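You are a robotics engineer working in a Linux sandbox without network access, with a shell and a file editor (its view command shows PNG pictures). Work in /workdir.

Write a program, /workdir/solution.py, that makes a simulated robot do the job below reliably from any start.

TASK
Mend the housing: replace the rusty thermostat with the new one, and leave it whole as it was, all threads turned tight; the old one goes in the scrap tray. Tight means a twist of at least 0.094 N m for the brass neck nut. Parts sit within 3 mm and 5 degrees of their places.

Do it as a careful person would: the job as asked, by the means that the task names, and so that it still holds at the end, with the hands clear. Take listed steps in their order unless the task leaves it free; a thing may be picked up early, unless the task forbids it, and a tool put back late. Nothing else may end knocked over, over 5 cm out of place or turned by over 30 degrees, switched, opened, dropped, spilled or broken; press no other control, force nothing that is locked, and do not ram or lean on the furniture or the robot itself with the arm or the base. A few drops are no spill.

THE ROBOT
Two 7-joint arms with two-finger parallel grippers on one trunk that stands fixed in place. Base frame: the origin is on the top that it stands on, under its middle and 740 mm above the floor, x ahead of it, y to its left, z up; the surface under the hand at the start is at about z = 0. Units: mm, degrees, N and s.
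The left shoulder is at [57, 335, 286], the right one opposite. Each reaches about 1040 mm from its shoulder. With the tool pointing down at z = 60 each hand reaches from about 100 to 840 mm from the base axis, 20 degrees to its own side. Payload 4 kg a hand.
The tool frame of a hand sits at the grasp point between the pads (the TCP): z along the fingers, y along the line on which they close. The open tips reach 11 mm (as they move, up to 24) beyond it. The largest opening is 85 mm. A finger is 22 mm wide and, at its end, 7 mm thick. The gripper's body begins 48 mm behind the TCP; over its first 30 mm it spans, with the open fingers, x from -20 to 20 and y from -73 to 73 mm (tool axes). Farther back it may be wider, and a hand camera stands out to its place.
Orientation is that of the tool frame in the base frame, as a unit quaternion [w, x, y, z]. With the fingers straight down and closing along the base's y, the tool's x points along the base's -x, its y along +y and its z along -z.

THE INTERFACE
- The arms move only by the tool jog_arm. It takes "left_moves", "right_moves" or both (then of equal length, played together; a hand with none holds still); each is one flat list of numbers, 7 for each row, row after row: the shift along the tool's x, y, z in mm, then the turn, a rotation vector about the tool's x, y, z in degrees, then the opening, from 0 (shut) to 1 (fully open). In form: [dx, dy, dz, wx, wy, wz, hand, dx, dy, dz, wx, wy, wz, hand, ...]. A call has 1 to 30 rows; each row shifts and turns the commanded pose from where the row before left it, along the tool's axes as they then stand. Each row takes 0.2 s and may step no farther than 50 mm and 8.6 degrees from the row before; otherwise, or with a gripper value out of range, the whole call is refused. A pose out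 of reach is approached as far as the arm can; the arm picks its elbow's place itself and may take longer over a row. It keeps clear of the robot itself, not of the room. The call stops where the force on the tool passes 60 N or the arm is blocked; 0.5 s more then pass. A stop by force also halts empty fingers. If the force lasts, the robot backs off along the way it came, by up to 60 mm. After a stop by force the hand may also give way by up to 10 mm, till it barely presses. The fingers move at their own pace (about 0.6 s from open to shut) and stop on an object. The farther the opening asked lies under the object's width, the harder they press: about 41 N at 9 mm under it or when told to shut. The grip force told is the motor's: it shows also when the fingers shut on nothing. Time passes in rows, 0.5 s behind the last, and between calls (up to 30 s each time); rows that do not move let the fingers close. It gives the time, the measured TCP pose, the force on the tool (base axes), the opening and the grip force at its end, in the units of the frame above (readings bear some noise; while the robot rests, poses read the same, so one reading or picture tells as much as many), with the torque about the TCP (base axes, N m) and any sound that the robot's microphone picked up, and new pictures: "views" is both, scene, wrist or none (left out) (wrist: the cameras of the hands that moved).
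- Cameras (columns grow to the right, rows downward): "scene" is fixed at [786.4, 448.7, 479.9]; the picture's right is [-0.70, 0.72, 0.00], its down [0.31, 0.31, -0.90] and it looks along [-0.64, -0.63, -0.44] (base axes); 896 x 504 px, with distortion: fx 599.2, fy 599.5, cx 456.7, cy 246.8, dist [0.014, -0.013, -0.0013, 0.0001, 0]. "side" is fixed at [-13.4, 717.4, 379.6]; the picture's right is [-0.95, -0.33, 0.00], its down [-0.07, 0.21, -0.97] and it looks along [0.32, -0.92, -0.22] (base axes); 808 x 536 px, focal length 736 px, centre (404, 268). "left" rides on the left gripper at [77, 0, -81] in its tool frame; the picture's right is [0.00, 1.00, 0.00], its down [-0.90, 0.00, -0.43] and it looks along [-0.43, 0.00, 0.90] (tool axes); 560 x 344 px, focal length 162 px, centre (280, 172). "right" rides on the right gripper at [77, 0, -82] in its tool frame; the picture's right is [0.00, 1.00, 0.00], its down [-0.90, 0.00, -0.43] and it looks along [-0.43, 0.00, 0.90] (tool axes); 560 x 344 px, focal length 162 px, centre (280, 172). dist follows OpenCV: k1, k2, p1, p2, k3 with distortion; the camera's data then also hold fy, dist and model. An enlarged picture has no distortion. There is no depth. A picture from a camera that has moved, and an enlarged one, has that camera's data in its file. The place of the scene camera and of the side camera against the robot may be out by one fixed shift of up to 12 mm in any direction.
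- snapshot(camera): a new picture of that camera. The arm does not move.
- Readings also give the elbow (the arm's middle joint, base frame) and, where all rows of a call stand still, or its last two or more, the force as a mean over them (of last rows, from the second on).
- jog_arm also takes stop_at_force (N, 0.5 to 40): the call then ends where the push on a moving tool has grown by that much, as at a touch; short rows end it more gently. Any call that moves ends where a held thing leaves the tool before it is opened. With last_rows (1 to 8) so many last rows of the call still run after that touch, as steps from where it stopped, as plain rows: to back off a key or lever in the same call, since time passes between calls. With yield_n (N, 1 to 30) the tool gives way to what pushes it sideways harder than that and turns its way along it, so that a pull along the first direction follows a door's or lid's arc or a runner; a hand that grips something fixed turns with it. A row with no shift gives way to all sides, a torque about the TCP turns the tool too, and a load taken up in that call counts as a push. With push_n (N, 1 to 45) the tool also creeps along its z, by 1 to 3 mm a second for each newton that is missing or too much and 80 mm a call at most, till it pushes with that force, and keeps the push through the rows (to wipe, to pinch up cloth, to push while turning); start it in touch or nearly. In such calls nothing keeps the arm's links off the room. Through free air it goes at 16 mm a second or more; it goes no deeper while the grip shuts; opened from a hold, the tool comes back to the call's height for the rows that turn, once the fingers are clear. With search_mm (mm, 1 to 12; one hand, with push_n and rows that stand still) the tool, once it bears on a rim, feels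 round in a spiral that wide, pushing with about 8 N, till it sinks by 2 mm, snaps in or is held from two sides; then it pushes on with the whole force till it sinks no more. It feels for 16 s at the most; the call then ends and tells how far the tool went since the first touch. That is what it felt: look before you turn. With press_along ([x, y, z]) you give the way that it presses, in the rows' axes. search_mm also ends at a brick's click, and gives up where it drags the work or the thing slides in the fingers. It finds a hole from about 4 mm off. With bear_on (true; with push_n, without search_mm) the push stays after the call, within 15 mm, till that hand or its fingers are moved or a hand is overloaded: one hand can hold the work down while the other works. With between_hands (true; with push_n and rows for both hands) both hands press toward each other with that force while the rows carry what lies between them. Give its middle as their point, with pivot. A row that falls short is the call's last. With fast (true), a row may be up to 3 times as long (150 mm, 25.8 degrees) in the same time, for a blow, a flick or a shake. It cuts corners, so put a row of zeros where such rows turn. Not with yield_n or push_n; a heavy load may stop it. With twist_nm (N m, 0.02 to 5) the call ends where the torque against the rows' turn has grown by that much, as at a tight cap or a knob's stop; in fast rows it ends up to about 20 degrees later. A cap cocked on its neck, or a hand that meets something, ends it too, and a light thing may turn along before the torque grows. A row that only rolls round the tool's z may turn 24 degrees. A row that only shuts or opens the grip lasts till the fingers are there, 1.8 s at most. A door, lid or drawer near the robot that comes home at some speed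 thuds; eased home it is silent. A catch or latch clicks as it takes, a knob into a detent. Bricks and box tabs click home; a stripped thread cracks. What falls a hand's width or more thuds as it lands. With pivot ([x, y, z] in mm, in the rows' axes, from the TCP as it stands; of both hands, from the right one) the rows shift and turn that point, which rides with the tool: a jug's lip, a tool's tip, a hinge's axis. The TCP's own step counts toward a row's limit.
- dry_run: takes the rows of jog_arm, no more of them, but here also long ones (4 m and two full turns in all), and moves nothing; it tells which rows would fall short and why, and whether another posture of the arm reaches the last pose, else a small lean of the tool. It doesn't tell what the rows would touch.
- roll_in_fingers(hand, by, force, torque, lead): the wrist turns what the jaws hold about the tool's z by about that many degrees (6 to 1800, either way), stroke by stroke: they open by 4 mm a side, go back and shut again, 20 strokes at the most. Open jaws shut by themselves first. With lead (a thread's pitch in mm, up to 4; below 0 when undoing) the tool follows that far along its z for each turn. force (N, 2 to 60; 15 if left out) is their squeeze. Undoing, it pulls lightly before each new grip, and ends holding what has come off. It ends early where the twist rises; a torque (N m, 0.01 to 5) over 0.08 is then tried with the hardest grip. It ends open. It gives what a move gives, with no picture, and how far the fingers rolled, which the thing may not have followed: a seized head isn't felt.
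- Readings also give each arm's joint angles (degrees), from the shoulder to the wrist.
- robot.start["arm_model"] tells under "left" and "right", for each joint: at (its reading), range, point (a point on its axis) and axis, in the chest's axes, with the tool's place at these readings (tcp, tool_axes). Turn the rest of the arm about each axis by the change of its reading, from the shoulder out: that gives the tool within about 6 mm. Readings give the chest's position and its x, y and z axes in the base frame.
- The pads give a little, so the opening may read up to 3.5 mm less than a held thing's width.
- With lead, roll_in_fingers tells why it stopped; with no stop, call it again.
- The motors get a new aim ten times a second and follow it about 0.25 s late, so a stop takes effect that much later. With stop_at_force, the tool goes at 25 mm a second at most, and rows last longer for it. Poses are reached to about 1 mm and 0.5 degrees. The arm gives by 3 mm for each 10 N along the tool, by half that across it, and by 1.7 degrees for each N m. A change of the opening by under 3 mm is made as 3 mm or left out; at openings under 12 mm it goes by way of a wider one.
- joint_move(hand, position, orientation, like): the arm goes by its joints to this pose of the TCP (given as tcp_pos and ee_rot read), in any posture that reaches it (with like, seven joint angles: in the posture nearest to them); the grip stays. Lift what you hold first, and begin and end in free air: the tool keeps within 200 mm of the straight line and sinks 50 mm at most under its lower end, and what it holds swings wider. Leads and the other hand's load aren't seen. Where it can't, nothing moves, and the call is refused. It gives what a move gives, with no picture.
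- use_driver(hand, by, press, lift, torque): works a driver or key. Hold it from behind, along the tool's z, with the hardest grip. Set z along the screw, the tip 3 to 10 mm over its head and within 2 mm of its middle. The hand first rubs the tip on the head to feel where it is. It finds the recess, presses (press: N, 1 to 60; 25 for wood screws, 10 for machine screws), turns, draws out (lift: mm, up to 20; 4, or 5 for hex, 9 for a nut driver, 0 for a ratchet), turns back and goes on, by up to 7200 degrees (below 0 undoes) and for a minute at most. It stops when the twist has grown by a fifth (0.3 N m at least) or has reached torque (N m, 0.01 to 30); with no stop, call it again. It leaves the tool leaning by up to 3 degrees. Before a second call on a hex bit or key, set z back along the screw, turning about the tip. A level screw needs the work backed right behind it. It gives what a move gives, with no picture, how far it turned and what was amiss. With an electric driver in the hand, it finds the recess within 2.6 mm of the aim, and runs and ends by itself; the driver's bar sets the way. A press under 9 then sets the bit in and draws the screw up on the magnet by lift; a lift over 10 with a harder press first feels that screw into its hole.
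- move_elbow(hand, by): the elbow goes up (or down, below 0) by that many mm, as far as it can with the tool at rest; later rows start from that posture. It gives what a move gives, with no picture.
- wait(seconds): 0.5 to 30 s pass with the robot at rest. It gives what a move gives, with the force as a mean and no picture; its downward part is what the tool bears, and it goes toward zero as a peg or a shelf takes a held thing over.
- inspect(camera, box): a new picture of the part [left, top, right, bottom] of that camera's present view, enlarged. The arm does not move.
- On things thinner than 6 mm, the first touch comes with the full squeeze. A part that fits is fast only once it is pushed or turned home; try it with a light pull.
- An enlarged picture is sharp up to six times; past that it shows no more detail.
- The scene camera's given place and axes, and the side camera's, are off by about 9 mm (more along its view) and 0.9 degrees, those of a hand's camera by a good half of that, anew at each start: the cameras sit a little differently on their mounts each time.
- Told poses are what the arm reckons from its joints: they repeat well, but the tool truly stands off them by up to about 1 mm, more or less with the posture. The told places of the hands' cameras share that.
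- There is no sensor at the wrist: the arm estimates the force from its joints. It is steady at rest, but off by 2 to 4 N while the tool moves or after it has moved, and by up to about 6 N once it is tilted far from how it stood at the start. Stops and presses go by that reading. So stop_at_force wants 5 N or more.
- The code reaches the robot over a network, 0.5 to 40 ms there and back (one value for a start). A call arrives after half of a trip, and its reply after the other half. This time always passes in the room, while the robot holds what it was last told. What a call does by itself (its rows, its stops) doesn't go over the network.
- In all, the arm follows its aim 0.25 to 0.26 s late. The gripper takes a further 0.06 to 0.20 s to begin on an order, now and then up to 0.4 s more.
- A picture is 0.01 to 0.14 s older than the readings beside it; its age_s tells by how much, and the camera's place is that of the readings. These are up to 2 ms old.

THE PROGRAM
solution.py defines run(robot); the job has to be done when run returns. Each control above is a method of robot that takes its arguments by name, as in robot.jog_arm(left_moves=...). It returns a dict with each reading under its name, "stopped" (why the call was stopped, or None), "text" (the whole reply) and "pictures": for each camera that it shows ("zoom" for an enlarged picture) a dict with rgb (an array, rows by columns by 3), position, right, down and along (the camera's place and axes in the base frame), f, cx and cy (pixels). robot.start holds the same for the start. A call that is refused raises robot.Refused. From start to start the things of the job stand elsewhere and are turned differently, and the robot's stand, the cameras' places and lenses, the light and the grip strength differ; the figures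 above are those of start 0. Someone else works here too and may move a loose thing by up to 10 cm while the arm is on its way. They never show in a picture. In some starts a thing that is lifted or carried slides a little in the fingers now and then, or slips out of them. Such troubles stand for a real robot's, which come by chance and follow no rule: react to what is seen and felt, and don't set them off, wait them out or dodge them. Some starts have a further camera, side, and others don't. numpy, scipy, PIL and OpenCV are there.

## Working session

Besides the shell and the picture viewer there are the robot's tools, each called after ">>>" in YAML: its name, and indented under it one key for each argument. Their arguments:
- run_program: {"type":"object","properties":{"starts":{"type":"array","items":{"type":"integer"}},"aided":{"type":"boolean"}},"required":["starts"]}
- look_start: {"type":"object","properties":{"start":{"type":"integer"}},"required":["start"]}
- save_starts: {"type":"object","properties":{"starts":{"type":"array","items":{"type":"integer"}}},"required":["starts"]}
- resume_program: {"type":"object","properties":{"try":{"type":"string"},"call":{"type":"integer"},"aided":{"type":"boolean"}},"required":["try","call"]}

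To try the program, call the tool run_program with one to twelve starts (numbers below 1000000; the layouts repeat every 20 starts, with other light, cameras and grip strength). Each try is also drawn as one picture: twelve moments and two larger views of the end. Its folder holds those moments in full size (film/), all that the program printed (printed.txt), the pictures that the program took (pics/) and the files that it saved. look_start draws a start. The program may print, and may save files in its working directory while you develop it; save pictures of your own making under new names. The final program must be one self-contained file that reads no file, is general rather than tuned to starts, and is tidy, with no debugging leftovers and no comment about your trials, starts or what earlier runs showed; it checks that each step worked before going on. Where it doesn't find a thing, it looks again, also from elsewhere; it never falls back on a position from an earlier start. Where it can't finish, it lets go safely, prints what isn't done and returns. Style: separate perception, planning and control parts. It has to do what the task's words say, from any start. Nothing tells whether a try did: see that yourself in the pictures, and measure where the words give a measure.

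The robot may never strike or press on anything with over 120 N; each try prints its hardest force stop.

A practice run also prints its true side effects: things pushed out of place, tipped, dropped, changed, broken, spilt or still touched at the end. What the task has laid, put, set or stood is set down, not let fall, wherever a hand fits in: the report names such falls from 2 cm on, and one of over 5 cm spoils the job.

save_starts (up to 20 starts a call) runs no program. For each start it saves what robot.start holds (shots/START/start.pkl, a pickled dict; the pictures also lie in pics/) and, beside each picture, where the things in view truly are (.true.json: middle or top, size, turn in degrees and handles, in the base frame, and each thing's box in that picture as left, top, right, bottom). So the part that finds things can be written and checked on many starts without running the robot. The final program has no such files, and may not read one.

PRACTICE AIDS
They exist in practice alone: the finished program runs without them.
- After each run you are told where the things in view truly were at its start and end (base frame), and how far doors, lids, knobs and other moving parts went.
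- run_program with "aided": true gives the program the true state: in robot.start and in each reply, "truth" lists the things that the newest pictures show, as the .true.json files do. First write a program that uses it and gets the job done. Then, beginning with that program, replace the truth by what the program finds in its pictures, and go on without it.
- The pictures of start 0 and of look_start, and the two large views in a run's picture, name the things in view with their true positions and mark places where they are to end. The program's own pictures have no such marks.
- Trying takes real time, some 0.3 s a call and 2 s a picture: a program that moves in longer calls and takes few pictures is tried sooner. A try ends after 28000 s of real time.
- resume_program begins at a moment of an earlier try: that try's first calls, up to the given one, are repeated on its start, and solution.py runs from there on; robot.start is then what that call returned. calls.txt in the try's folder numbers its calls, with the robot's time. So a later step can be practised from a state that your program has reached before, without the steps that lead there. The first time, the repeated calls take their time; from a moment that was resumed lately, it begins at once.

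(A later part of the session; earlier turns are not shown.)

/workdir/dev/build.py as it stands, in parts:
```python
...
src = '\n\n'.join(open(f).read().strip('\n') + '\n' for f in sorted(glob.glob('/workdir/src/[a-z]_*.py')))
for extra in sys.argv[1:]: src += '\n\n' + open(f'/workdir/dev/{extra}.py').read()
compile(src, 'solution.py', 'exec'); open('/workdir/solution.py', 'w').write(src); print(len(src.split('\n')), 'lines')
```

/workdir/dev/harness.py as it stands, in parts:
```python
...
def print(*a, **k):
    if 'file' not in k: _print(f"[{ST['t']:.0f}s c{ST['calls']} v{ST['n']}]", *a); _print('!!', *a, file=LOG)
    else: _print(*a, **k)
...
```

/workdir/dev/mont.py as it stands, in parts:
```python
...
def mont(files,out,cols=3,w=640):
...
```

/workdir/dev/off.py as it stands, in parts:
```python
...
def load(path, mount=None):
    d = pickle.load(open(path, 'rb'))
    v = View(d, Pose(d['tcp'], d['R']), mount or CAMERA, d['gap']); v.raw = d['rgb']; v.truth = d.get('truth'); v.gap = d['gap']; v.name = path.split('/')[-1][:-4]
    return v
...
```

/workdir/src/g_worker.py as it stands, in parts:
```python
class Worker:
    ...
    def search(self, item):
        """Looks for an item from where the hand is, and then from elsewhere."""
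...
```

>>> run_program:
  starts: [200,201,202,203,204,205,207,208,210,213,214,218]
  aided: true

```text
start 200: the program ran to its end; ended at 400 s after 160 calls; force stops 0; side effects: none; picture: runs/020_start200/film.png
truly, at the start (base frame, mm): new thermostat middle [397.0, 87.0, 35.0], turned -8.0 degrees; outlet neck middle [218.0, 20.0, 107.0], turned -90.0 degrees; brass neck nut middle [217.0, 75.0, 81.0], turned -90.0 degrees; brass neck nut middle [217.0, -35.0, 81.0], turned -90.0 degrees; scrap tray top [340.0, -185.0, 16.0], turned -90.0 degrees; thermostat leaflet middle [550.0, 20.0, 133.0], turned -90.0 degrees; thermostat job board middle [290.0, 20.0, 20.0], turned -90.0 degrees; scrap tray middle [340.0, -185.0, 26.0], turned -90.0 degrees; water housing middle [217.0, 20.0, 49.0], turned -90.0 degrees
truly, at the end (base frame, mm): new thermostat middle [382.0, 104.0, 35.0], turned 4.0 degrees; outlet neck middle [247.0, 187.0, 54.0], turned -4.0 degrees; brass neck nut middle [124.0, 192.0, 7.0], turned -118.0 degrees; brass neck nut middle [269.0, -188.0, 19.0], turned -32.0 degrees; rusty thermostat middle [217.0, 20.0, 59.0], turned -90.0 degrees; scrap tray top [340.0, -185.0, 16.0], turned -90.0 degrees; thermostat job board middle [290.0, 20.0, 20.0], turned -90.0 degrees; thermostat leaflet middle [550.0, 20.0, 133.0], turned -90.0 degrees; water housing middle [217.0, 20.0, 49.0], turned -90.0 degrees; scrap tray middle [340.0, -185.0, 26.0], turned -90.0 degrees
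[189s c75 v19] DROP brass neck nut H [207.  52.  19.] tilt 90 [9.0, 28.0]
[342s c128 v26] DROP brass neck nut H [-172.  -94.    7.] tilt 90 [0.0, 13.0]
[363s c141 v29] mishap the left hand did not get where it was sent
[390s c155 v32] DROP new thermostat H [-85. 164.  35.] tilt 0 [12.0, 58.0]

start 201: the program ran to its end; ended at 440 s after 184 calls; force stops 0; side effects: none; picture: runs/020_start201/film.png
truly, at the start (base frame, mm): new thermostat middle [398.0, 166.0, 35.0], turned -132.0 degrees; outlet neck middle [218.0, 20.0, 107.0], turned -90.0 degrees; brass neck nut middle [217.0, 75.0, 81.0], turned -90.0 degrees; brass neck nut middle [217.0, -35.0, 81.0], turned -90.0 degrees; scrap tray top [340.0, -185.0, 16.0], turned -90.0 degrees; thermostat leaflet middle [554.0, 10.0, 133.0], turned -90.0 degrees; scrap tray middle [340.0, -185.0, 26.0], turned -90.0 degrees; thermostat job board middle [290.0, 20.0, 20.0], turned -90.0 degrees; water housing middle [217.0, 20.0, 49.0], turned -90.0 degrees
truly, at the end (base frame, mm): new thermostat middle [236.0, 262.0, 35.0], turned 90.0 degrees; outlet neck middle [261.0, 152.0, 60.0], turned -30.0 degrees; brass neck nut middle [165.0, 186.0, 19.0], turned -1.0 degrees; brass neck nut middle [302.0, 59.0, 19.0], turned -11.0 degrees; rusty thermostat middle [349.0, -13.0, 35.0], turned -81.0 degrees; scrap tray top [340.0, -185.0, 16.0], turned -90.0 degrees; water housing middle [217.0, 20.0, 49.0], turned -90.0 degrees; thermostat job board middle [290.0, 20.0, 20.0], turned -90.0 degrees; thermostat leaflet middle [554.0, 10.0, 133.0], turned -90.0 degrees; scrap tray middle [340.0, -185.0, 26.0], turned -90.0 degrees
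[180s c72 v19] DROP brass neck nut H [-39.  85.  19.] tilt 0 [12.0, 25.0]
[345s c129 v26] DROP brass neck nut H [-166.  -52.   18.] tilt 90 [12.0, 25.0]
[370s c142 v30] DROP outlet neck H [-132.   44.   59.] tilt 12 [6.0, 114.0]
[403s c160 v36] DROP rusty thermostat H [ 33. 132.  34.] tilt 136 [-1.0, 70.0]
[440s c183 v42] DROP new thermostat H [-242.   19.   34.] tilt 0 [12.0, 58.0]

start 202: the program ran to its end; ended at 484 s after 202 calls; force stops 0; side effects: none; picture: runs/020_start202/film.png
truly, at the start (base frame, mm): new thermostat middle [395.0, 79.0, 35.0], turned 177.0 degrees; outlet neck middle [268.0, 20.0, 107.0], turned -90.0 degrees; brass neck nut middle [267.0, 75.0, 81.0], turned -90.0 degrees; brass neck nut middle [267.0, -35.0, 81.0], turned -90.0 degrees; scrap tray top [390.0, -185.0, 16.0], turned -90.0 degrees; thermostat leaflet middle [600.0, 20.0, 133.0], turned -90.0 degrees; scrap tray middle [390.0, -185.0, 26.0], turned -90.0 degrees; thermostat job board middle [340.0, 20.0, 20.0], turned -90.0 degrees; water housing middle [267.0, 20.0, 49.0], turned -90.0 degrees
truly, at the end (base frame, mm): new thermostat middle [363.0, 162.0, 35.0], turned -90.0 degrees; outlet neck middle [285.0, 245.0, 54.0], turned 1.0 degrees; brass neck nut middle [397.0, -68.0, 19.0], turned -93.0 degrees; brass neck nut middle [368.0, -68.0, 19.0], turned -30.0 degrees; rusty thermostat middle [282.0, -149.0, 36.0], turned -91.0 degrees; scrap tray top [390.0, -185.0, 16.0], turned -90.0 degrees; water housing middle [267.0, 20.0, 49.0], turned -90.0 degrees; thermostat job board middle [340.0, 20.0, 20.0], turned -90.0 degrees; thermostat leaflet middle [600.0, 20.0, 133.0], turned -90.0 degrees; scrap tray middle [390.0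, -185.0, 26.0], turned -90.0 degrees
[192s c76 v19] DROP brass neck nut H [ 88. 101.  19.] tilt 0 [12.0, 25.0]
[360s c135 v26] DROP brass neck nut H [ 88. 130.  19.] tilt 90 [9.0, 28.0]
[405s c158 v32] DROP outlet neck H [-226.   18.   54.] tilt 0 [12.0, 95.0]
[446s c182 v38] DROP rusty thermostat H [168.  15.  36.] tilt 30 [2.0, 70.0]
[484s c202 v43] mishap the left hand did not get where it was sent

start 203: the program ran to its end; ended at 423 s after 168 calls; force stops 0; side effects: none; picture: runs/020_start203/film.png
truly, at the start (base frame, mm): new thermostat middle [391.0, 167.0, 35.0], turned -152.0 degrees; outlet neck middle [218.0, 20.0, 107.0], turned -90.0 degrees; brass neck nut middle [217.0, 75.0, 81.0], turned -90.0 degrees; brass neck nut middle [217.0, -35.0, 81.0], turned -90.0 degrees; scrap tray top [340.0, -185.0, 16.0], turned -90.0 degrees; scrap tray middle [340.0, -185.0, 26.0], turned -90.0 degrees; thermostat leaflet middle [550.0, 20.0, 133.0], turned -90.0 degrees; water housing middle [217.0, 20.0, 49.0], turned -90.0 degrees; thermostat job board middle [290.0, 20.0, 20.0], turned -90.0 degrees
truly, at the end (base frame, mm): new thermostat middle [365.0, 128.0, 35.0], turned -110.0 degrees; outlet neck middle [252.0, 242.0, 54.0], turned 3.0 degrees; brass neck nut middle [381.0, 48.0, 19.0], turned -154.0 degrees; rusty thermostat middle [217.0, 20.0, 59.0], turned -90.0 degrees; scrap tray top [340.0, -185.0, 16.0], turned -90.0 degrees; thermostat job board middle [290.0, 20.0, 20.0], turned -90.0 degrees; water housing middle [217.0, 20.0, 49.0], turned -90.0 degrees; thermostat leaflet middle [550.0, 20.0, 133.0], turned -90.0 degrees; scrap tray middle [340.0, -185.0, 26.0], turned -90.0 degrees
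[181s c72 v19] DROP brass neck nut H [72.  0. 31.] tilt 180 [24.0, 37.0]
[336s c124 v26] DROP brass neck nut H [-28. 164.  19.] tilt 180 [12.0, 25.0]
[383s c149 v32] DROP outlet neck H [-222.   35.   54.] tilt 0 [12.0, 95.0]
[384s c151 v33] mishap the left hand did not get where it was sent
[414s c165 v36] DROP new thermostat H [-108.  148.   35.] tilt 0 [12.0, 58.0]
[420s c167 v37] mishap the left hand did not get where it was sent

start 204: the program ran to its end; ended at 425 s after 175 calls; force stops 0; side effects: none; picture: runs/020_start204/film.png
truly, at the start (base frame, mm): new thermostat middle [351.0, 294.0, 35.0], turned 136.0 degrees; outlet neck middle [218.0, 20.0, 107.0], turned -90.0 degrees; brass neck nut middle [217.0, 75.0, 81.0], turned -90.0 degrees; brass neck nut middle [217.0, -35.0, 81.0], turned -90.0 degrees; scrap tray top [340.0, -185.0, 16.0], turned -90.0 degrees; thermostat leaflet middle [550.0, 20.0, 133.0], turned -90.0 degrees; scrap tray middle [340.0, -185.0, 26.0], turned -90.0 degrees; thermostat job board middle [290.0, 20.0, 20.0], turned -90.0 degrees; water housing middle [217.0, 20.0, 49.0], turned -90.0 degrees
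truly, at the end (base frame, mm): new thermostat middle [287.0, 210.0, 35.0], turned 91.0 degrees; outlet neck middle [382.0, 58.0, 49.0], turned -89.0 degrees; brass neck nut middle [112.0, 176.0, 7.0], turned 116.0 degrees; brass neck nut middle [214.0, -140.0, 19.0], turned -94.0 degrees; rusty thermostat middle [222.0, 19.0, 62.0], turned -89.0 degrees; scrap tray top [340.0, -185.0, 16.0], turned -90.0 degrees; water housing middle [217.0, 20.0, 49.0], turned -90.0 degrees; thermostat job board middle [290.0, 20.0, 20.0], turned -90.0 degrees; thermostat leaflet middle [550.0, 20.0, 133.0], turned -90.0 degrees; scrap tray middle [340.0, -185.0, 26.0], turned -90.0 degrees
[189s c75 v19] DROP brass neck nut H [160.  -3.  19.] tilt 90 [9.0, 28.0]
[343s c127 v26] DROP brass neck nut H [-156. -105.    7.] tilt 0 [0.0, 13.0]
[366s c140 v30] DROP outlet neck H [-38. 165.  49.] tilt 88 [10.0, 87.0]
[400s c158 v36] DROP rusty thermostat H [ 1.  5. 62.] tilt 6 [36.0, 88.0]
[425s c175 v41] mishap the left hand did not get where it was sent

start 205: the program ran to its end; ended at 264 s after 115 calls; force stops 0; side effects: none; picture: runs/020_start205/film.png
truly, at the start (base frame, mm): new thermostat middle [457.0, 110.0, 35.0], turned 35.0 degrees; outlet neck middle [530.0, -32.0, 107.0], turned 0.0 degrees; brass neck nut middle [475.0, -33.0, 81.0], turned 0.0 degrees; brass neck nut middle [585.0, -33.0, 81.0], turned 0.0 degrees; scrap tray top [735.0, 90.0, 16.0], turned 0.0 degrees; thermostat leaflet middle [493.0, 306.0, 133.0], turned 0.0 degrees; water housing middle [530.0, -33.0, 49.0], turned 0.0 degrees; thermostat job board middle [530.0, 40.0, 20.0], turned 0.0 degrees
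truly, at the end (base frame, mm): new thermostat middle [540.0, 104.0, 35.0], turned -179.0 degrees; outlet neck middle [530.0, -31.0, 107.0], turned 0.0 degrees; brass neck nut middle [475.0, -32.0, 81.0], turned 0.0 degrees; brass neck nut middle [667.0, -62.0, 19.0], turned -47.0 degrees; scrap tray top [735.0, 90.0, 16.0], turned 0.0 degrees; thermostat job board middle [530.0, 40.0, 20.0], turned 0.0 degrees; water housing middle [530.0, -32.0, 49.0], turned 0.0 degrees; thermostat leaflet middle [493.0, 306.0, 133.0], turned 0.0 degrees; scrap tray middle [735.0, 90.0, 26.0], turned 0.0 degrees
[173s c67 v18] mishap the left hand did not get where it was sent
[179s c71 v18] mishap the left hand did not get where it was sent
[186s c73 v18] mishap the left hand did not get where it was sent
[199s c78 v19] DROP brass neck nut H [-55.  -1.  81.] tilt 0 [75.0, 88.0]
[223s c92 v24] mishap the left hand did not get where it was sent
[257s c110 v27] DROP new thermostat H [ 10. 136.  35.] tilt 62 [0.0, 70.0]

start 207: the program ran to its end; ended at 443 s after 174 calls; force stops 0; side effects: none; picture: runs/020_start207/film.png
truly, at the start (base frame, mm): new thermostat middle [352.0, 138.0, 35.0], turned -127.0 degrees; outlet neck middle [218.0, 20.0, 107.0], turned -90.0 degrees; brass neck nut middle [217.0, 75.0, 81.0], turned -90.0 degrees; brass neck nut middle [217.0, -35.0, 81.0], turned -90.0 degrees; scrap tray top [340.0, -185.0, 16.0], turned -90.0 degrees; scrap tray middle [340.0, -185.0, 26.0], turned -90.0 degrees; thermostat leaflet middle [550.0, 20.0, 133.0], turned -90.0 degrees; thermostat job board middle [290.0, 20.0, 20.0], turned -90.0 degrees; water housing middle [217.0, 20.0, 49.0], turned -90.0 degrees
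truly, at the end (base frame, mm): new thermostat middle [345.0, 166.0, 35.0], turned -3.0 degrees; outlet neck middle [367.0, -9.0, 54.0], turned -90.0 degrees; brass neck nut middle [277.0, 168.0, 19.0], turned 104.0 degrees; brass neck nut middle [250.0, -65.0, 31.0], turned 179.0 degrees; rusty thermostat middle [225.0, 234.0, 35.0], turned 154.0 degrees; scrap tray top [340.0, -185.0, 16.0], turned -90.0 degrees; thermostat job board middle [290.0, 20.0, 20.0], turned -90.0 degrees; water housing middle [217.0, 19.0, 49.0], turned -90.0 degrees; thermostat leaflet middle [550.0, 20.0, 133.0], turned -90.0 degrees; scrap tray middle [340.0, -185.0, 26.0], turned -90.0 degrees
[187s c72 v19] DROP brass neck nut H [85. 32. 31.] tilt 90 [24.0, 37.0]
[341s c120 v26] DROP brass neck nut H [-149.   59.   19.] tilt 90 [9.0, 28.0]
[382s c139 v32] DROP outlet neck H [ 28. 149.  54.] tilt 0 [12.0, 95.0]
[408s c156 v37] mishap the left hand did not get where it was sent
[432s c169 v40] DROP new thermostat H [-147.  127.   35.] tilt 62 [-2.0, 72.0]

start 208: the program ran to its end; ended at 452 s after 182 calls; force stops 0; side effects: wt old was dropped, not set down; picture: runs/020_start208/film.png
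truly, at the start (base frame, mm): new thermostat middle [379.0, 122.0, 35.0], turned -115.0 degrees; outlet neck middle [218.0, 20.0, 107.0], turned -90.0 degrees; brass neck nut middle [217.0, 75.0, 81.0], turned -90.0 degrees; brass neck nut middle [217.0, -35.0, 81.0], turned -90.0 degrees; scrap tray top [340.0, -185.0, 16.0], turned -90.0 degrees; thermostat leaflet middle [553.0, -34.0, 133.0], turned -90.0 degrees; scrap tray middle [340.0, -185.0, 26.0], turned -90.0 degrees; water housing middle [217.0, 20.0, 49.0], turned -90.0 degrees; thermostat job board middle [290.0, 20.0, 20.0], turned -90.0 degrees
truly, at the end (base frame, mm): new thermostat middle [281.0, 168.0, 35.0], turned 159.0 degrees; outlet neck middle [324.0, -46.0, 50.0], turned -112.0 degrees; brass neck nut middle [320.0, 169.0, 19.0], turned -62.0 degrees; brass neck nut middle [100.0, -153.0, 7.0], turned 28.0 degrees; rusty thermostat middle [385.0, 37.0, 35.0], turned -91.0 degrees; scrap tray top [340.0, -185.0, 16.0], turned -90.0 degrees; thermostat job board middle [290.0, 20.0, 20.0], turned -90.0 degrees; water housing middle [217.0, 20.0, 49.0], turned -90.0 degrees; thermostat leaflet middle [553.0, -34.0, 133.0], turned -90.0 degrees; scrap tray middle [340.0, -185.0, 26.0], turned -90.0 degrees
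[181s c74 v19] DROP brass neck nut H [ 173. -117.    7.] tilt 90 [0.0, 13.0]
[331s c121 v26] DROP brass neck nut H [-149.  103.   19.] tilt 0 [12.0, 25.0]
[370s c140 v32] DROP outlet neck H [ 66. 108.  50.] tilt 104 [-30.0, 131.0]
[406s c158 v38] DROP rusty thermostat H [-18. 168.  35.] tilt 0 [12.0, 58.0]
[441s c176 v44] DROP new thermostat H [-148.   64.   35.] tilt 62 [-4.0, 73.0]

start 210: the program ran to its end; ended at 431 s after 178 calls; force stops 0; side effects: none; picture: runs/020_start210/film.png
truly, at the start (base frame, mm): new thermostat middle [405.0, 117.0, 35.0], turned 72.0 degrees; outlet neck middle [430.0, -32.0, 107.0], turned 0.0 degrees; brass neck nut middle [375.0, -33.0, 81.0], turned 0.0 degrees; brass neck nut middle [485.0, -33.0, 81.0], turned 0.0 degrees; scrap tray top [635.0, 90.0, 16.0], turned 0.0 degrees; thermostat leaflet middle [430.0, 300.0, 133.0], turned 0.0 degrees; thermostat job board middle [430.0, 40.0, 20.0], turned 0.0 degrees; water housing middle [430.0, -33.0, 49.0], turned 0.0 degrees; scrap tray middle [635.0, 90.0, 26.0], turned 0.0 degrees
truly, at the end (base frame, mm): new thermostat middle [528.0, 108.0, 36.0], turned 0.0 degrees; outlet neck middle [606.0, -15.0, 29.0], turned 111.0 degrees; brass neck nut middle [210.0, 3.0, 19.0], turned 136.0 degrees; brass neck nut middle [506.0, -26.0, 31.0], turned 13.0 degrees; rusty thermostat middle [486.0, 69.0, 35.0], turned 0.0 degrees; scrap tray top [635.0, 90.0, 16.0], turned 0.0 degrees; scrap tray middle [635.0, 90.0, 26.0], turned 0.0 degrees; thermostat job board middle [430.0, 40.0, 20.0], turned 0.0 degrees; water housing middle [430.0, -33.0, 49.0], turned 0.0 degrees; thermostat leaflet middle [430.0, 300.0, 133.0], turned 0.0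 degrees
[183s c71 v19] DROP brass neck nut H [76.  7. 31.] tilt 0 [24.0, 37.0]
[332s c118 v26] DROP brass neck nut H [-219.   36.   19.] tilt 90 [9.0, 28.0]
[366s c135 v32] DROP outlet neck H [177.  17.  29.] tilt 121 [-48.0, 105.0]
[369s c137 v33] mishap the left hand did not get where it was sent
[392s c152 v36] DROP rusty thermostat H [ 57. 101.  35.] tilt 0 [12.0, 58.0]
[423s c173 v42] DROP new thermostat H [ 99. 140.  36.] tilt 30 [3.0, 70.0]

start 213: the program ran to its end; ended at 450 s after 190 calls; force stops 0; side effects: none; picture: runs/020_start213/film.png
truly, at the start (base frame, mm): new thermostat middle [346.0, 51.0, 35.0], turned 98.0 degrees; outlet neck middle [218.0, 20.0, 107.0], turned -90.0 degrees; brass neck nut middle [217.0, 75.0, 81.0], turned -90.0 degrees; brass neck nut middle [217.0, -35.0, 81.0], turned -90.0 degrees; scrap tray top [340.0, -185.0, 16.0], turned -90.0 degrees; scrap tray middle [340.0, -185.0, 26.0], turned -90.0 degrees; thermostat leaflet middle [555.0, 18.0, 133.0], turned -89.0 degrees; water housing middle [217.0, 20.0, 49.0], turned -90.0 degrees; thermostat job board middle [290.0, 20.0, 20.0], turned -90.0 degrees
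truly, at the end (base frame, mm): new thermostat middle [365.0, -39.0, 36.0], turned 89.0 degrees; outlet neck middle [279.0, 136.0, 50.0], turned -73.0 degrees; brass neck nut middle [113.0, 170.0, 7.0], turned 145.0 degrees; brass neck nut middle [174.0, -148.0, 19.0], turned -91.0 degrees; rusty thermostat middle [261.0, -200.0, 36.0], turned -90.0 degrees; scrap tray top [340.0, -185.0, 16.0], turned -90.0 degrees; thermostat job board middle [290.0, 20.0, 20.0], turned -90.0 degrees; scrap tray middle [340.0, -185.0, 26.0], turned -90.0 degrees; water housing middle [217.0, 20.0, 49.0], turned -90.0 degrees; thermostat leaflet middle [555.0, 18.0, 133.0], turned -89.0 degrees
[185s c74 v19] DROP brass neck nut H [168. -43.  19.] tilt 0 [12.0, 25.0]
[340s c129 v26] DROP brass neck nut H [-149. -105.    7.] tilt 0 [0.0, 13.0]
[364s c142 v30] DROP outlet neck H [-116.   62.   50.] tilt 102 [-28.0, 128.0]
[405s c164 v36] DROP rusty thermostat H [215.  47.  36.] tilt 22 [5.0, 68.0]
[440s c184 v42] DROP new thermostat H [ 58. 148.  36.] tilt 30 [2.0, 71.0]

start 214: the program ran to its end; ended at 446 s after 188 calls; force stops 0; side effects: none; picture: runs/020_start214/film.png
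truly, at the start (base frame, mm): new thermostat middle [433.0, 94.0, 35.0], turned 154.0 degrees; outlet neck middle [430.0, -32.0, 107.0], turned 0.0 degrees; brass neck nut middle [375.0, -33.0, 81.0], turned 0.0 degrees; brass neck nut middle [485.0, -33.0, 81.0], turned 0.0 degrees; scrap tray top [635.0, 90.0, 16.0], turned 0.0 degrees; thermostat leaflet middle [430.0, 300.0, 133.0], turned 0.0 degrees; water housing middle [430.0, -33.0, 49.0], turned 0.0 degrees; thermostat job board middle [430.0, 40.0, 20.0], turned 0.0 degrees
truly, at the end (base frame, mm): new thermostat middle [519.0, 183.0, 35.0], turned 180.0 degrees; outlet neck middle [292.0, -6.0, 54.0], turned 90.0 degrees; brass neck nut middle [484.0, 59.0, 19.0], turned 5.0 degrees; brass neck nut middle [638.0, -4.0, 19.0], turned -90.0 degrees; rusty thermostat middle [517.0, 70.0, 35.0], turned 0.0 degrees; scrap tray top [635.0, 90.0, 16.0], turned 0.0 degrees; thermostat leaflet middle [430.0, 300.0, 133.0], turned 0.0 degrees; scrap tray middle [635.0, 90.0, 26.0], turned 0.0 degrees; thermostat job board middle [430.0, 40.0, 20.0], turned 0.0 degrees; water housing middle [430.0, -33.0, 49.0], turned 0.0 degrees
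[186s c75 v19] DROP brass neck nut H [208.  29.  19.] tilt 90 [12.0, 25.0]
[190s c77 v20] mishap the left hand did not get where it was sent
[330s c118 v24] DROP brass neck nut H [53. 92. 19.] tilt 0 [12.0, 25.0]
[368s c138 v30] DROP outlet neck H [-138.   26.   54.] tilt 0 [12.0, 95.0]
[400s c159 v36] DROP rusty thermostat H [ 86. 103.  35.] tilt 62 [-1.0, 71.0]
[436s c182 v42] DROP new thermostat H [ 88. 216.  35.] tilt 0 [12.0, 58.0]

start 218: the program ran to its end; ended at 409 s after 162 calls; force stops 0; side effects: none; picture: runs/020_start218/film.png
truly, at the start (base frame, mm): new thermostat middle [380.0, 72.0, 35.0], turned -109.0 degrees; outlet neck middle [218.0, 20.0, 107.0], turned -90.0 degrees; brass neck nut middle [217.0, 75.0, 81.0], turned -90.0 degrees; brass neck nut middle [217.0, -35.0, 81.0], turned -90.0 degrees; scrap tray top [340.0, -185.0, 16.0], turned -90.0 degrees; thermostat leaflet middle [550.0, 109.0, 133.0], turned -90.0 degrees; thermostat job board middle [290.0, 20.0, 20.0], turned -90.0 degrees; water housing middle [217.0, 20.0, 49.0], turned -90.0 degrees; scrap tray middle [340.0, -185.0, 26.0], turned -90.0 degrees
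truly, at the end (base frame, mm): new thermostat middle [359.0, 147.0, 35.0], turned -90.0 degrees; outlet neck middle [229.0, 241.0, 54.0], turned 1.0 degrees; brass neck nut middle [319.0, -13.0, 19.0], turned 85.0 degrees; brass neck nut middle [188.0, -121.0, 19.0], turned -89.0 degrees; rusty thermostat middle [217.0, 20.0, 59.0], turned -90.0 degrees; scrap tray top [340.0, -185.0, 16.0], turned -90.0 degrees; thermostat leaflet middle [550.0, 109.0, 133.0], turned -90.0 degrees; thermostat job board middle [290.0, 20.0, 20.0], turned -90.0 degrees; water housing middle [217.0, 20.0, 49.0], turned -90.0 degrees; scrap tray middle [340.0, -185.0, 26.0], turned -90.0 degrees
[182s c71 v19] DROP brass neck nut H [141. -29.  19.] tilt 0 [12.0, 25.0]
[338s c122 v26] DROP brass neck nut H [ 33. 102.  19.] tilt 90 [9.0, 28.0]
[384s c146 v32] DROP outlet neck H [-221.   11.   54.] tilt 0 [12.0, 95.0]
[386s c148 v33] mishap the left hand did not get where it was sent
[409s c162 v35] mishap the left hand did not get where it was sent
```

```bash
cd /workdir; for s in 200 202 203 204 205 207 210 214 218; do echo == $s; grep -B4 "mishap" runs/020_start$s/log.txt | grep -v "DATA\|DROP" | grep -v "force on the tool changed" | sed 's/truetilt/tt/; s/  */ /g' | cut -c1-170 | head -14; done
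```

```text
== 200
[354s c137] v29 held outlet neck ok q0.67 [217.2 19.4 104.9] yaw -90.4 tilt 0.3 d[-0.1 0.1 0. ] err [-0.2 -0.5 -0.6] -0.4 tt 0
[354s c137] held step [-0.1 -0.1 0. 0.1 0.1 0.1] [ 0.1 0.1 33. ]
[358s c138] go l [246.6 199.6 129.5] yaw 89.4 off [ 0.5 0.1 -0.3] gap 48.4 j [ 31 8 -4 139 1 33 55]
[360s c139] NOTE ['left hand out of reach, approached as far as the arm can: row 3 (row 3: joint 4 at its end (1 is at the shoulder); short by 0.0 mm and 7.0 degrees)']
!! mishap the left hand did not get where it was sent
== 202
[466s c195] held step [ 0.1 0.3 -0. -0.3 -0.1 0.1] [-0.3 -0.1 35.5]
[470s c196] go l [340.6 168.8 145.4] yaw 179.9 off [-0. -0.2 -0.1] gap 12.1 j [ 39 16 12 123 -5 42 -24]
[471s c197] NOTE ['left hand out of reach, approached as far as the arm can: row 4 (row 4: joint 4 at its end (1 is at the shoulder); short by 0.0 mm and 3.0 degrees)']
[478s c201] creep short 0.0 l [347.6 166.1 230.5] yaw -179.9 off [ 4.7 -2. 0.5] gap 24.2 j [ 33 12 6 108 -2 66 -27]
!! mishap the left hand did not get where it was sent
== 203
[384s c151] NOTE ['left hand out of reach, approached as far as the arm can: row 3 (row 3: joint 1 at its end (1 is at the shoulder); short by 32.0 mm and 0.0 degrees)']
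!! mishap the left hand did not get where it was sent
--
[414s c164] go l [312.1 22.6 339.8] yaw 6.5 off [ 1.4 1.7 -0.2] gap 14.0 j [175 -31 94 89 31 89 92]
!! mishap the left hand did not get where it was sent
== 204
[419s c171] v41 held new thermostat ok q0.90 [351.6 294.3 65.3] yaw -43.5 tilt 0.1 d[0.4 0.4 0. ] err [-0.4 0.3 0.3] 0.5 tt 0
[419s c171] held step [ 0. 0.6 0. 0. 0. -0. ] [ 0.6 0. 35.4]
[422s c172] go l [273.8 214.6 145.5] yaw -179.8 off [ 0.1 -0.2 0. ] gap 12.1 j [ 38 7 11 136 -2 38 -26]
[423s c173] NOTE ['left hand out of reach, approached as far as the arm can: row 3 (row 3: joint 4 at its end (1 is at the shoulder); short by 0.0 mm and 7.0 degrees)']
!! mishap the left hand did not get where it was sent
== 205
[170s c65] creep short 0.0 l [584.7 -32.4 127. ] yaw -174.8 off [-0.1 0.2 -0.4] gap 13.0 j [ 44 54 25 56 -21 73 -28]
[170s c66] v18 held brass neck nut ok q0.85 [584.7 -32.5 107.6] yaw 95.2 tilt 0.2 d[-0. -0.1 0.1] err [-0.3 0.5 -1.4] 0.2 tt 0
[170s c66] held step [-0.1 0. 0.1 0.1 0. 0. ] [-0. 0.1 19.4]
[173s c67] NOTE ['left hand out of reach, approached as far as the arm can: row 13 (row 13: joint 4 at its end (1 is at the shoulder); short by 6.0 mm and 4.0 degrees)']
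!! mishap the left hand did not get where it was sent
--
[176s c69] creep short 0.0 l [664.9 -59.3 149.6] yaw 101.8 off [ -2.1 1.5 -37.8] gap 25.2 j [ 33 75 26 2 -25 102 46]
[178s c70] NOTE ['left hand out of reach, approached as far as the arm can: row 3 (row 3: joint 4 at its end (1 is at the shoulder); short by 9.0 mm and 0.0 degrees)']
[178s c70] creep short 0.0 l [663.4 -58. 166.4] yaw 101.9 off [ -3.6 2.8 -63.6] gap 25.2 j [ 33 74 30 2 -30 103 46]
[179s c71] NOTE ['left hand out of reach, approached as far as the arm can: row 1 (row 1: joint 4 at its end (1 is at the shoulder); short by 25.0 mm and 0.0 degrees)']
!! mishap the left hand did not get where it was sent
[181s c72] NOTE ['left hand out of reach, approached as far as the arm can: row 4 (row 4: joint 4 at its end (1 is at the shoulder); short by 6.0 mm and 0.0 degrees)']
[181s c72] creep short 0.0 l [660.5 -55.6 191.9] yaw 101.9 off [ -1.4 1.5 -46.6] gap 14.4 j [ 33 72 35 2 -35 105 46]
!! mishap the left hand did not get where it was sent
== 207
[402s c152] v37 held rusty thermostat ok q0.74 [218.2 18.8 89.5] yaw -89.9 tilt 0.3 d[ 0. -0. -0.1] err [ 0.2 -0.2 0.5] 0.1 tt 0
[402s c152] held step [ 0. 0. -0.1 -0.2 -0. -0. ] [-0. 0.1 35.5]
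[405s c153] go l [215.4 185.3 145.5] yaw 179.7 off [-0.1 0.3 -0. ] gap 12.2 j [ 53 3 10 140 0 37 -42]
[406s c154] NOTE ['left hand out of reach, approached as far as the arm can: row 2 (row 2: joint 4 at its end (1 is at the shoulder); short by 0.0 mm and 7.0 degrees)']
!! mishap the left hand did not get where it was sent
== 210
[369s c137] NOTE ['left hand out of reach, approached as far as the arm can: row 7 (row 7: joint 4, 6 at its end (1 is at the shoulder); short by 7.0 mm and 0.0 degrees)'
!! mishap the left hand did not get where it was sent
== 214
[190s c77] NOTE ['left hand out of reach, approached as far as the arm can: row 8 (row 8: joint 4, 6 at its end (1 is at the shoulder); short by 26.0 mm and 1.0 degrees)'
!! mishap the left hand did not get where it was sent
== 218
[386s c148] NOTE ['left hand out of reach, approached as far as the arm can: row 7 (row 7: joint 1 at its end (1 is at the shoulder); short by 12.0 mm and 1.0 degrees)']
!! mishap the left hand did not get where it was sent
--
[405s c159] NOTE ['left hand out of reach, approached as far as the arm can: row 1']
[405s c159] joints [171.3, -24.3, 127.8, 121.7, 26.6, 46.5, -59.9] [335.2, 139.6, 146.2]
[405s c159] go l [335.2 139.6 146.2] yaw 179.9 off [-0. 0. 0.7] gap 11.9 j [171 -24 128 122 27 46 -60]
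[407s c160] NOTE ['left hand out of reach, approached as far as the arm can: row 4 (row 4: joint 1 at its end (1 is at the shoulder); short by 2.0 mm and 8.0 degrees)']
!! mishap the left hand did not get where it was sent
```

```bash
cd /workdir; cat > dev/dd.py <<'EOF'
import re, glob, pickle, cv2, numpy as np, ast
def records(run='020'):
    out = []
    for d in sorted(glob.glob(f'/workdir/runs/{run}_start*')):
        for l in open(d + '/log.txt'):
            m = re.search(r'DATA (\w+) (\d+) ([a-z ]+) (\[.*\])', l)
            if m: out.append(dict(dir=d, start=int(d.split('start')[1]), kind=m[1], n=int(m[2]), name=m[3], c=np.array(ast.literal_eval(m[4]))))
    return out
def raw(d, n):
    p = pickle.load(open(f'{d}/v{n:03d}.pkl', 'rb')); p['rgb'] = cv2.imdecode(p['jpg'], 1); return p
def true(r):
    p = raw(r['dir'], r['n']); T = [t for t in p['truth'] if t['name'] == r['name'] and 'centre' in t]
    return min(T, key=lambda t: np.linalg.norm(np.array(t['centre']) - r['c'])) if T else None
EOF
python - <<'EOF'
import sys; sys.path.insert(0,'/workdir/dev')
from dd import *; from mont import mont
for key,out in (('thermostat','m'),('neck','m2')):
    ims=[]
    for r in records():
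        if r['kind']=='near' and r['name'].endswith(key):
            t=true(r)
            if t and t['tilt']>3:
                im=raw(r['dir'],r['n'])['rgb'][...,::-1].copy(); cv2.putText(im,f"{r['start']} v{r['n']} tilt {t['tilt']}",(5,30),0,1,(0,255,255),2); ims.append(im)
    print(len(ims)); mont(ims,f'/workdir/dev/{out}.png',4 if out=='m' else 3,450 if out=='m' else 560)
EOF
```

```text
20
8
```

View /workdir/dev/m.png

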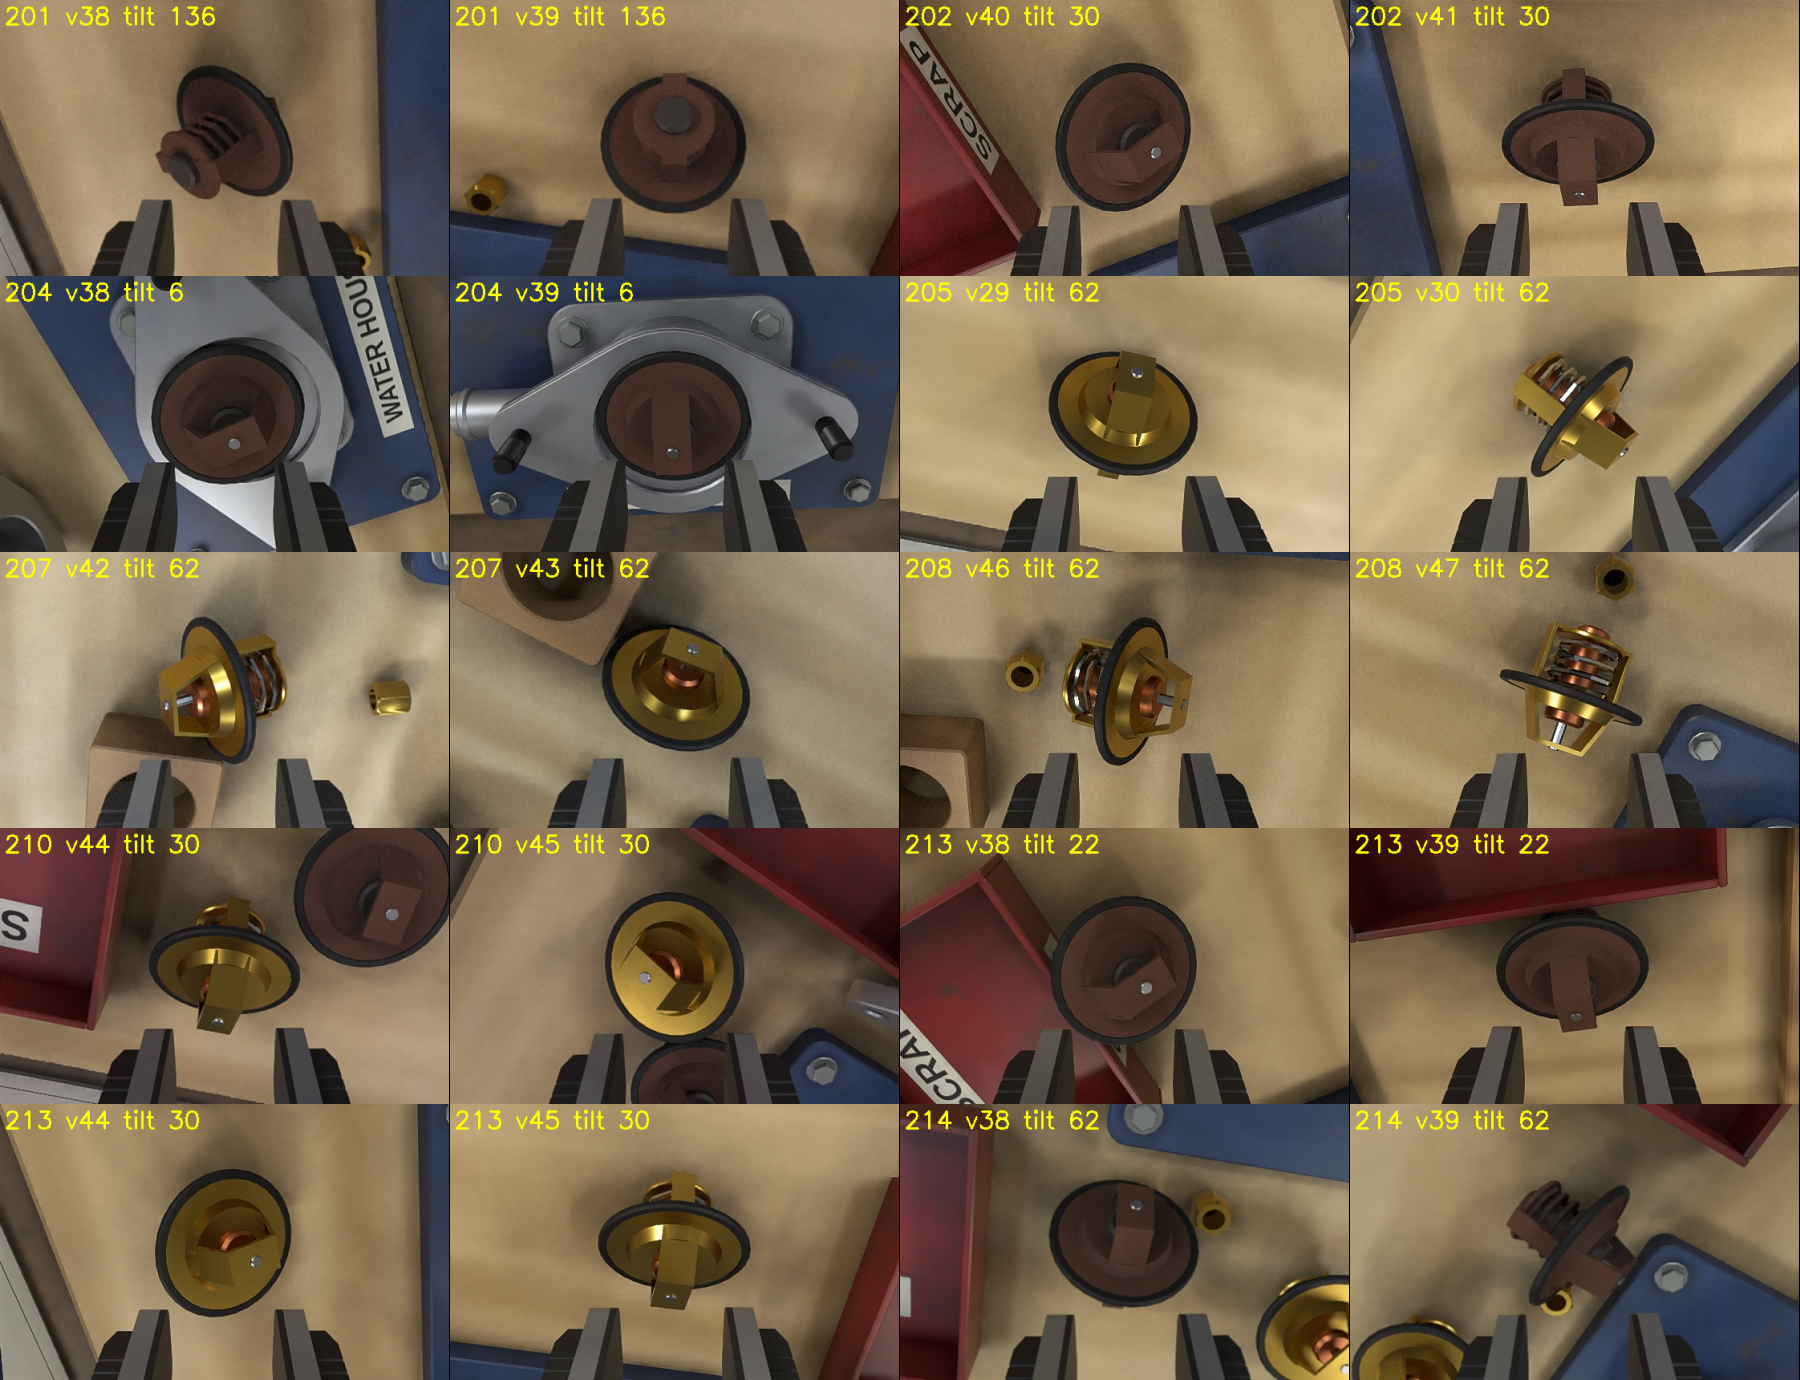

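View /workdir/dev/m2.png

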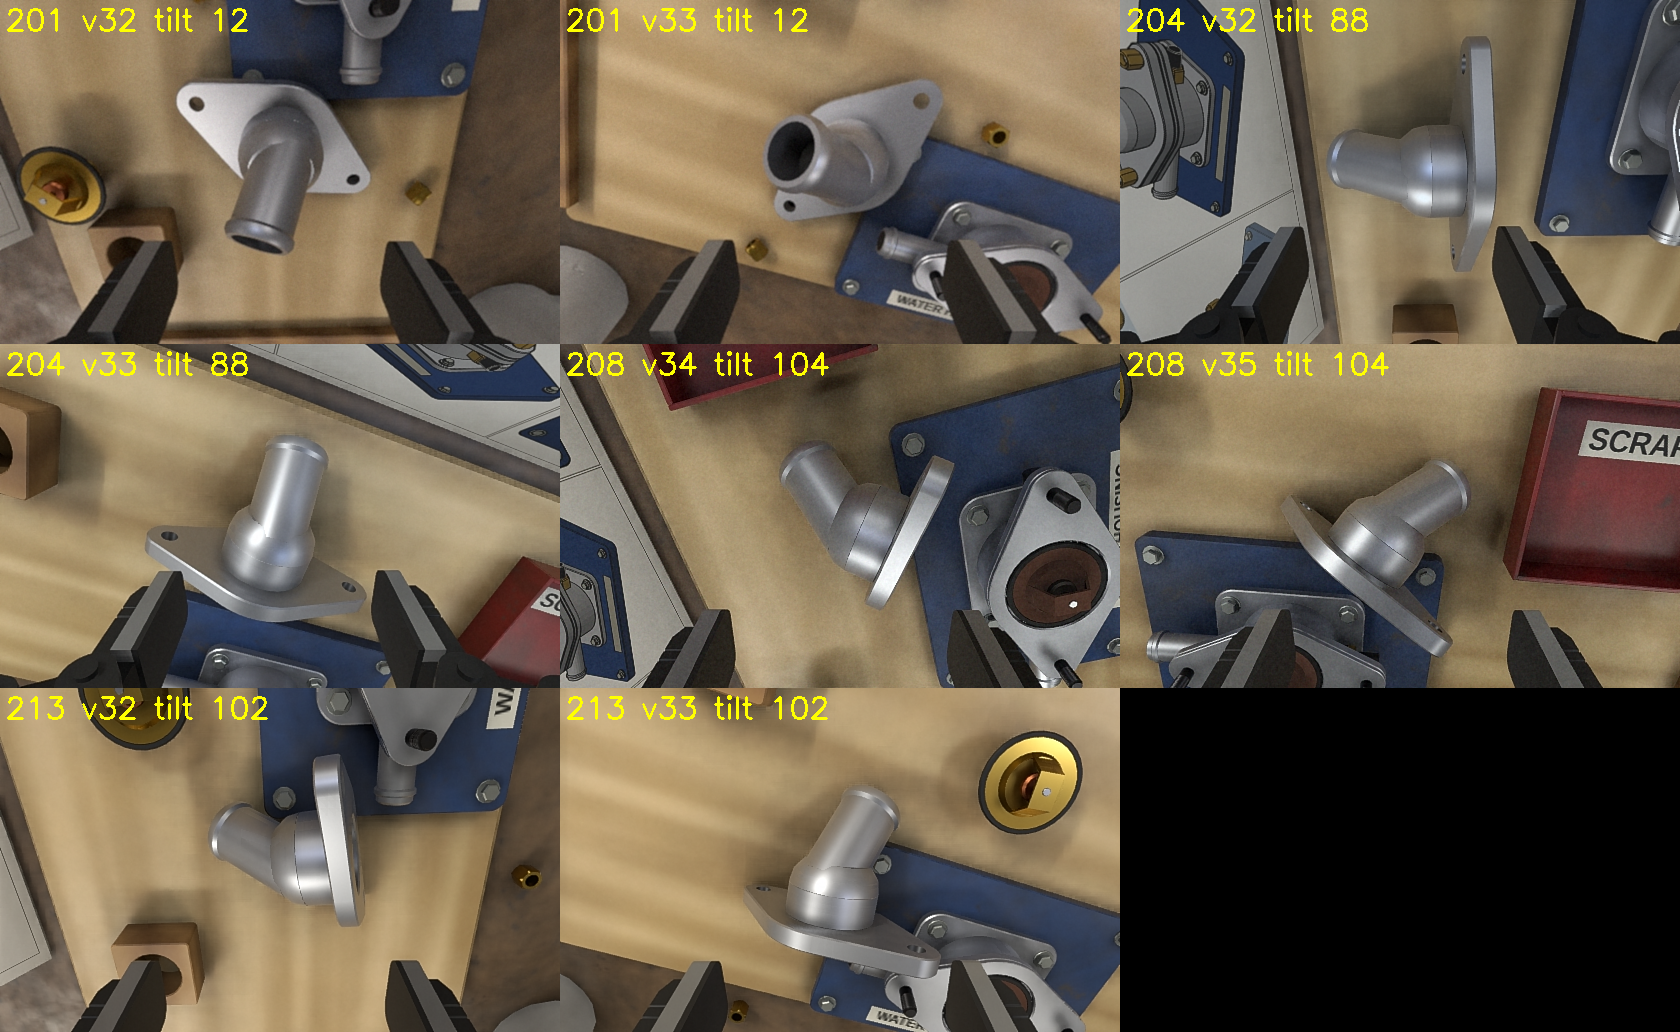

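```bash
cd /workdir; cp -r src src_019
python - <<'EOF'
import pickle
import glob
d=pickle.load(open(glob.glob('/workdir/shots/*/start.pkl')[0],'rb'))
m=d['arm_model']['left']
print(m if not isinstance(m,dict) else {k:(v if k!='joints' else None) for k,v in m.items()})
if isinstance(m,dict) and 'joints' in m:
    for j in m['joints']: print(j)
m=d['arm_model']['right']
for j in m['joints']: print(j)
EOF
```

```text
{'at': [27.86, -1.6, -0.02, 87.25, 0.03, 94.4, 152.1], 'range': [[-175.0, 175.0], [-126.0, 126.0], [-175.0, 175.0], [2.0, 145.0], [-175.0, 175.0], [-117.0, 117.0], [-175.0, 175.0]], 'point': [[60.0, 330.0, -128.3], [62.5, 334.8, 0.0], [60.3, 343.1, 210.3], [52.1, 340.2, 420.6], [232.8, 237.4, 436.5], [326.1, 187.9, 444.5], [325.9, 187.8, 277.0]], 'axis': [[0.0, 0.0, -1.0], [0.4674, 0.8841, 0.0], [-0.0247, 0.0131, 0.9996], [0.4677, 0.8839, 0.0], [0.8813, -0.4664, 0.0759], [0.4677, 0.8839, 0.0005], [-0.0005, 0.0008, -1.0]], 'slides': [False, False, False, False, False, False, False], 'tcp': [325.9, 187.9, 135.0], 'tool_axes': [[-1.0, -0.0003, 0.0005], [-0.0003, 1.0, 0.0008], [-0.0005, 0.0008, -1.0]]}Traceback (most recent call last):
  File "<stdin>", line 9, in <module>
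KeyError: 'joints'
```

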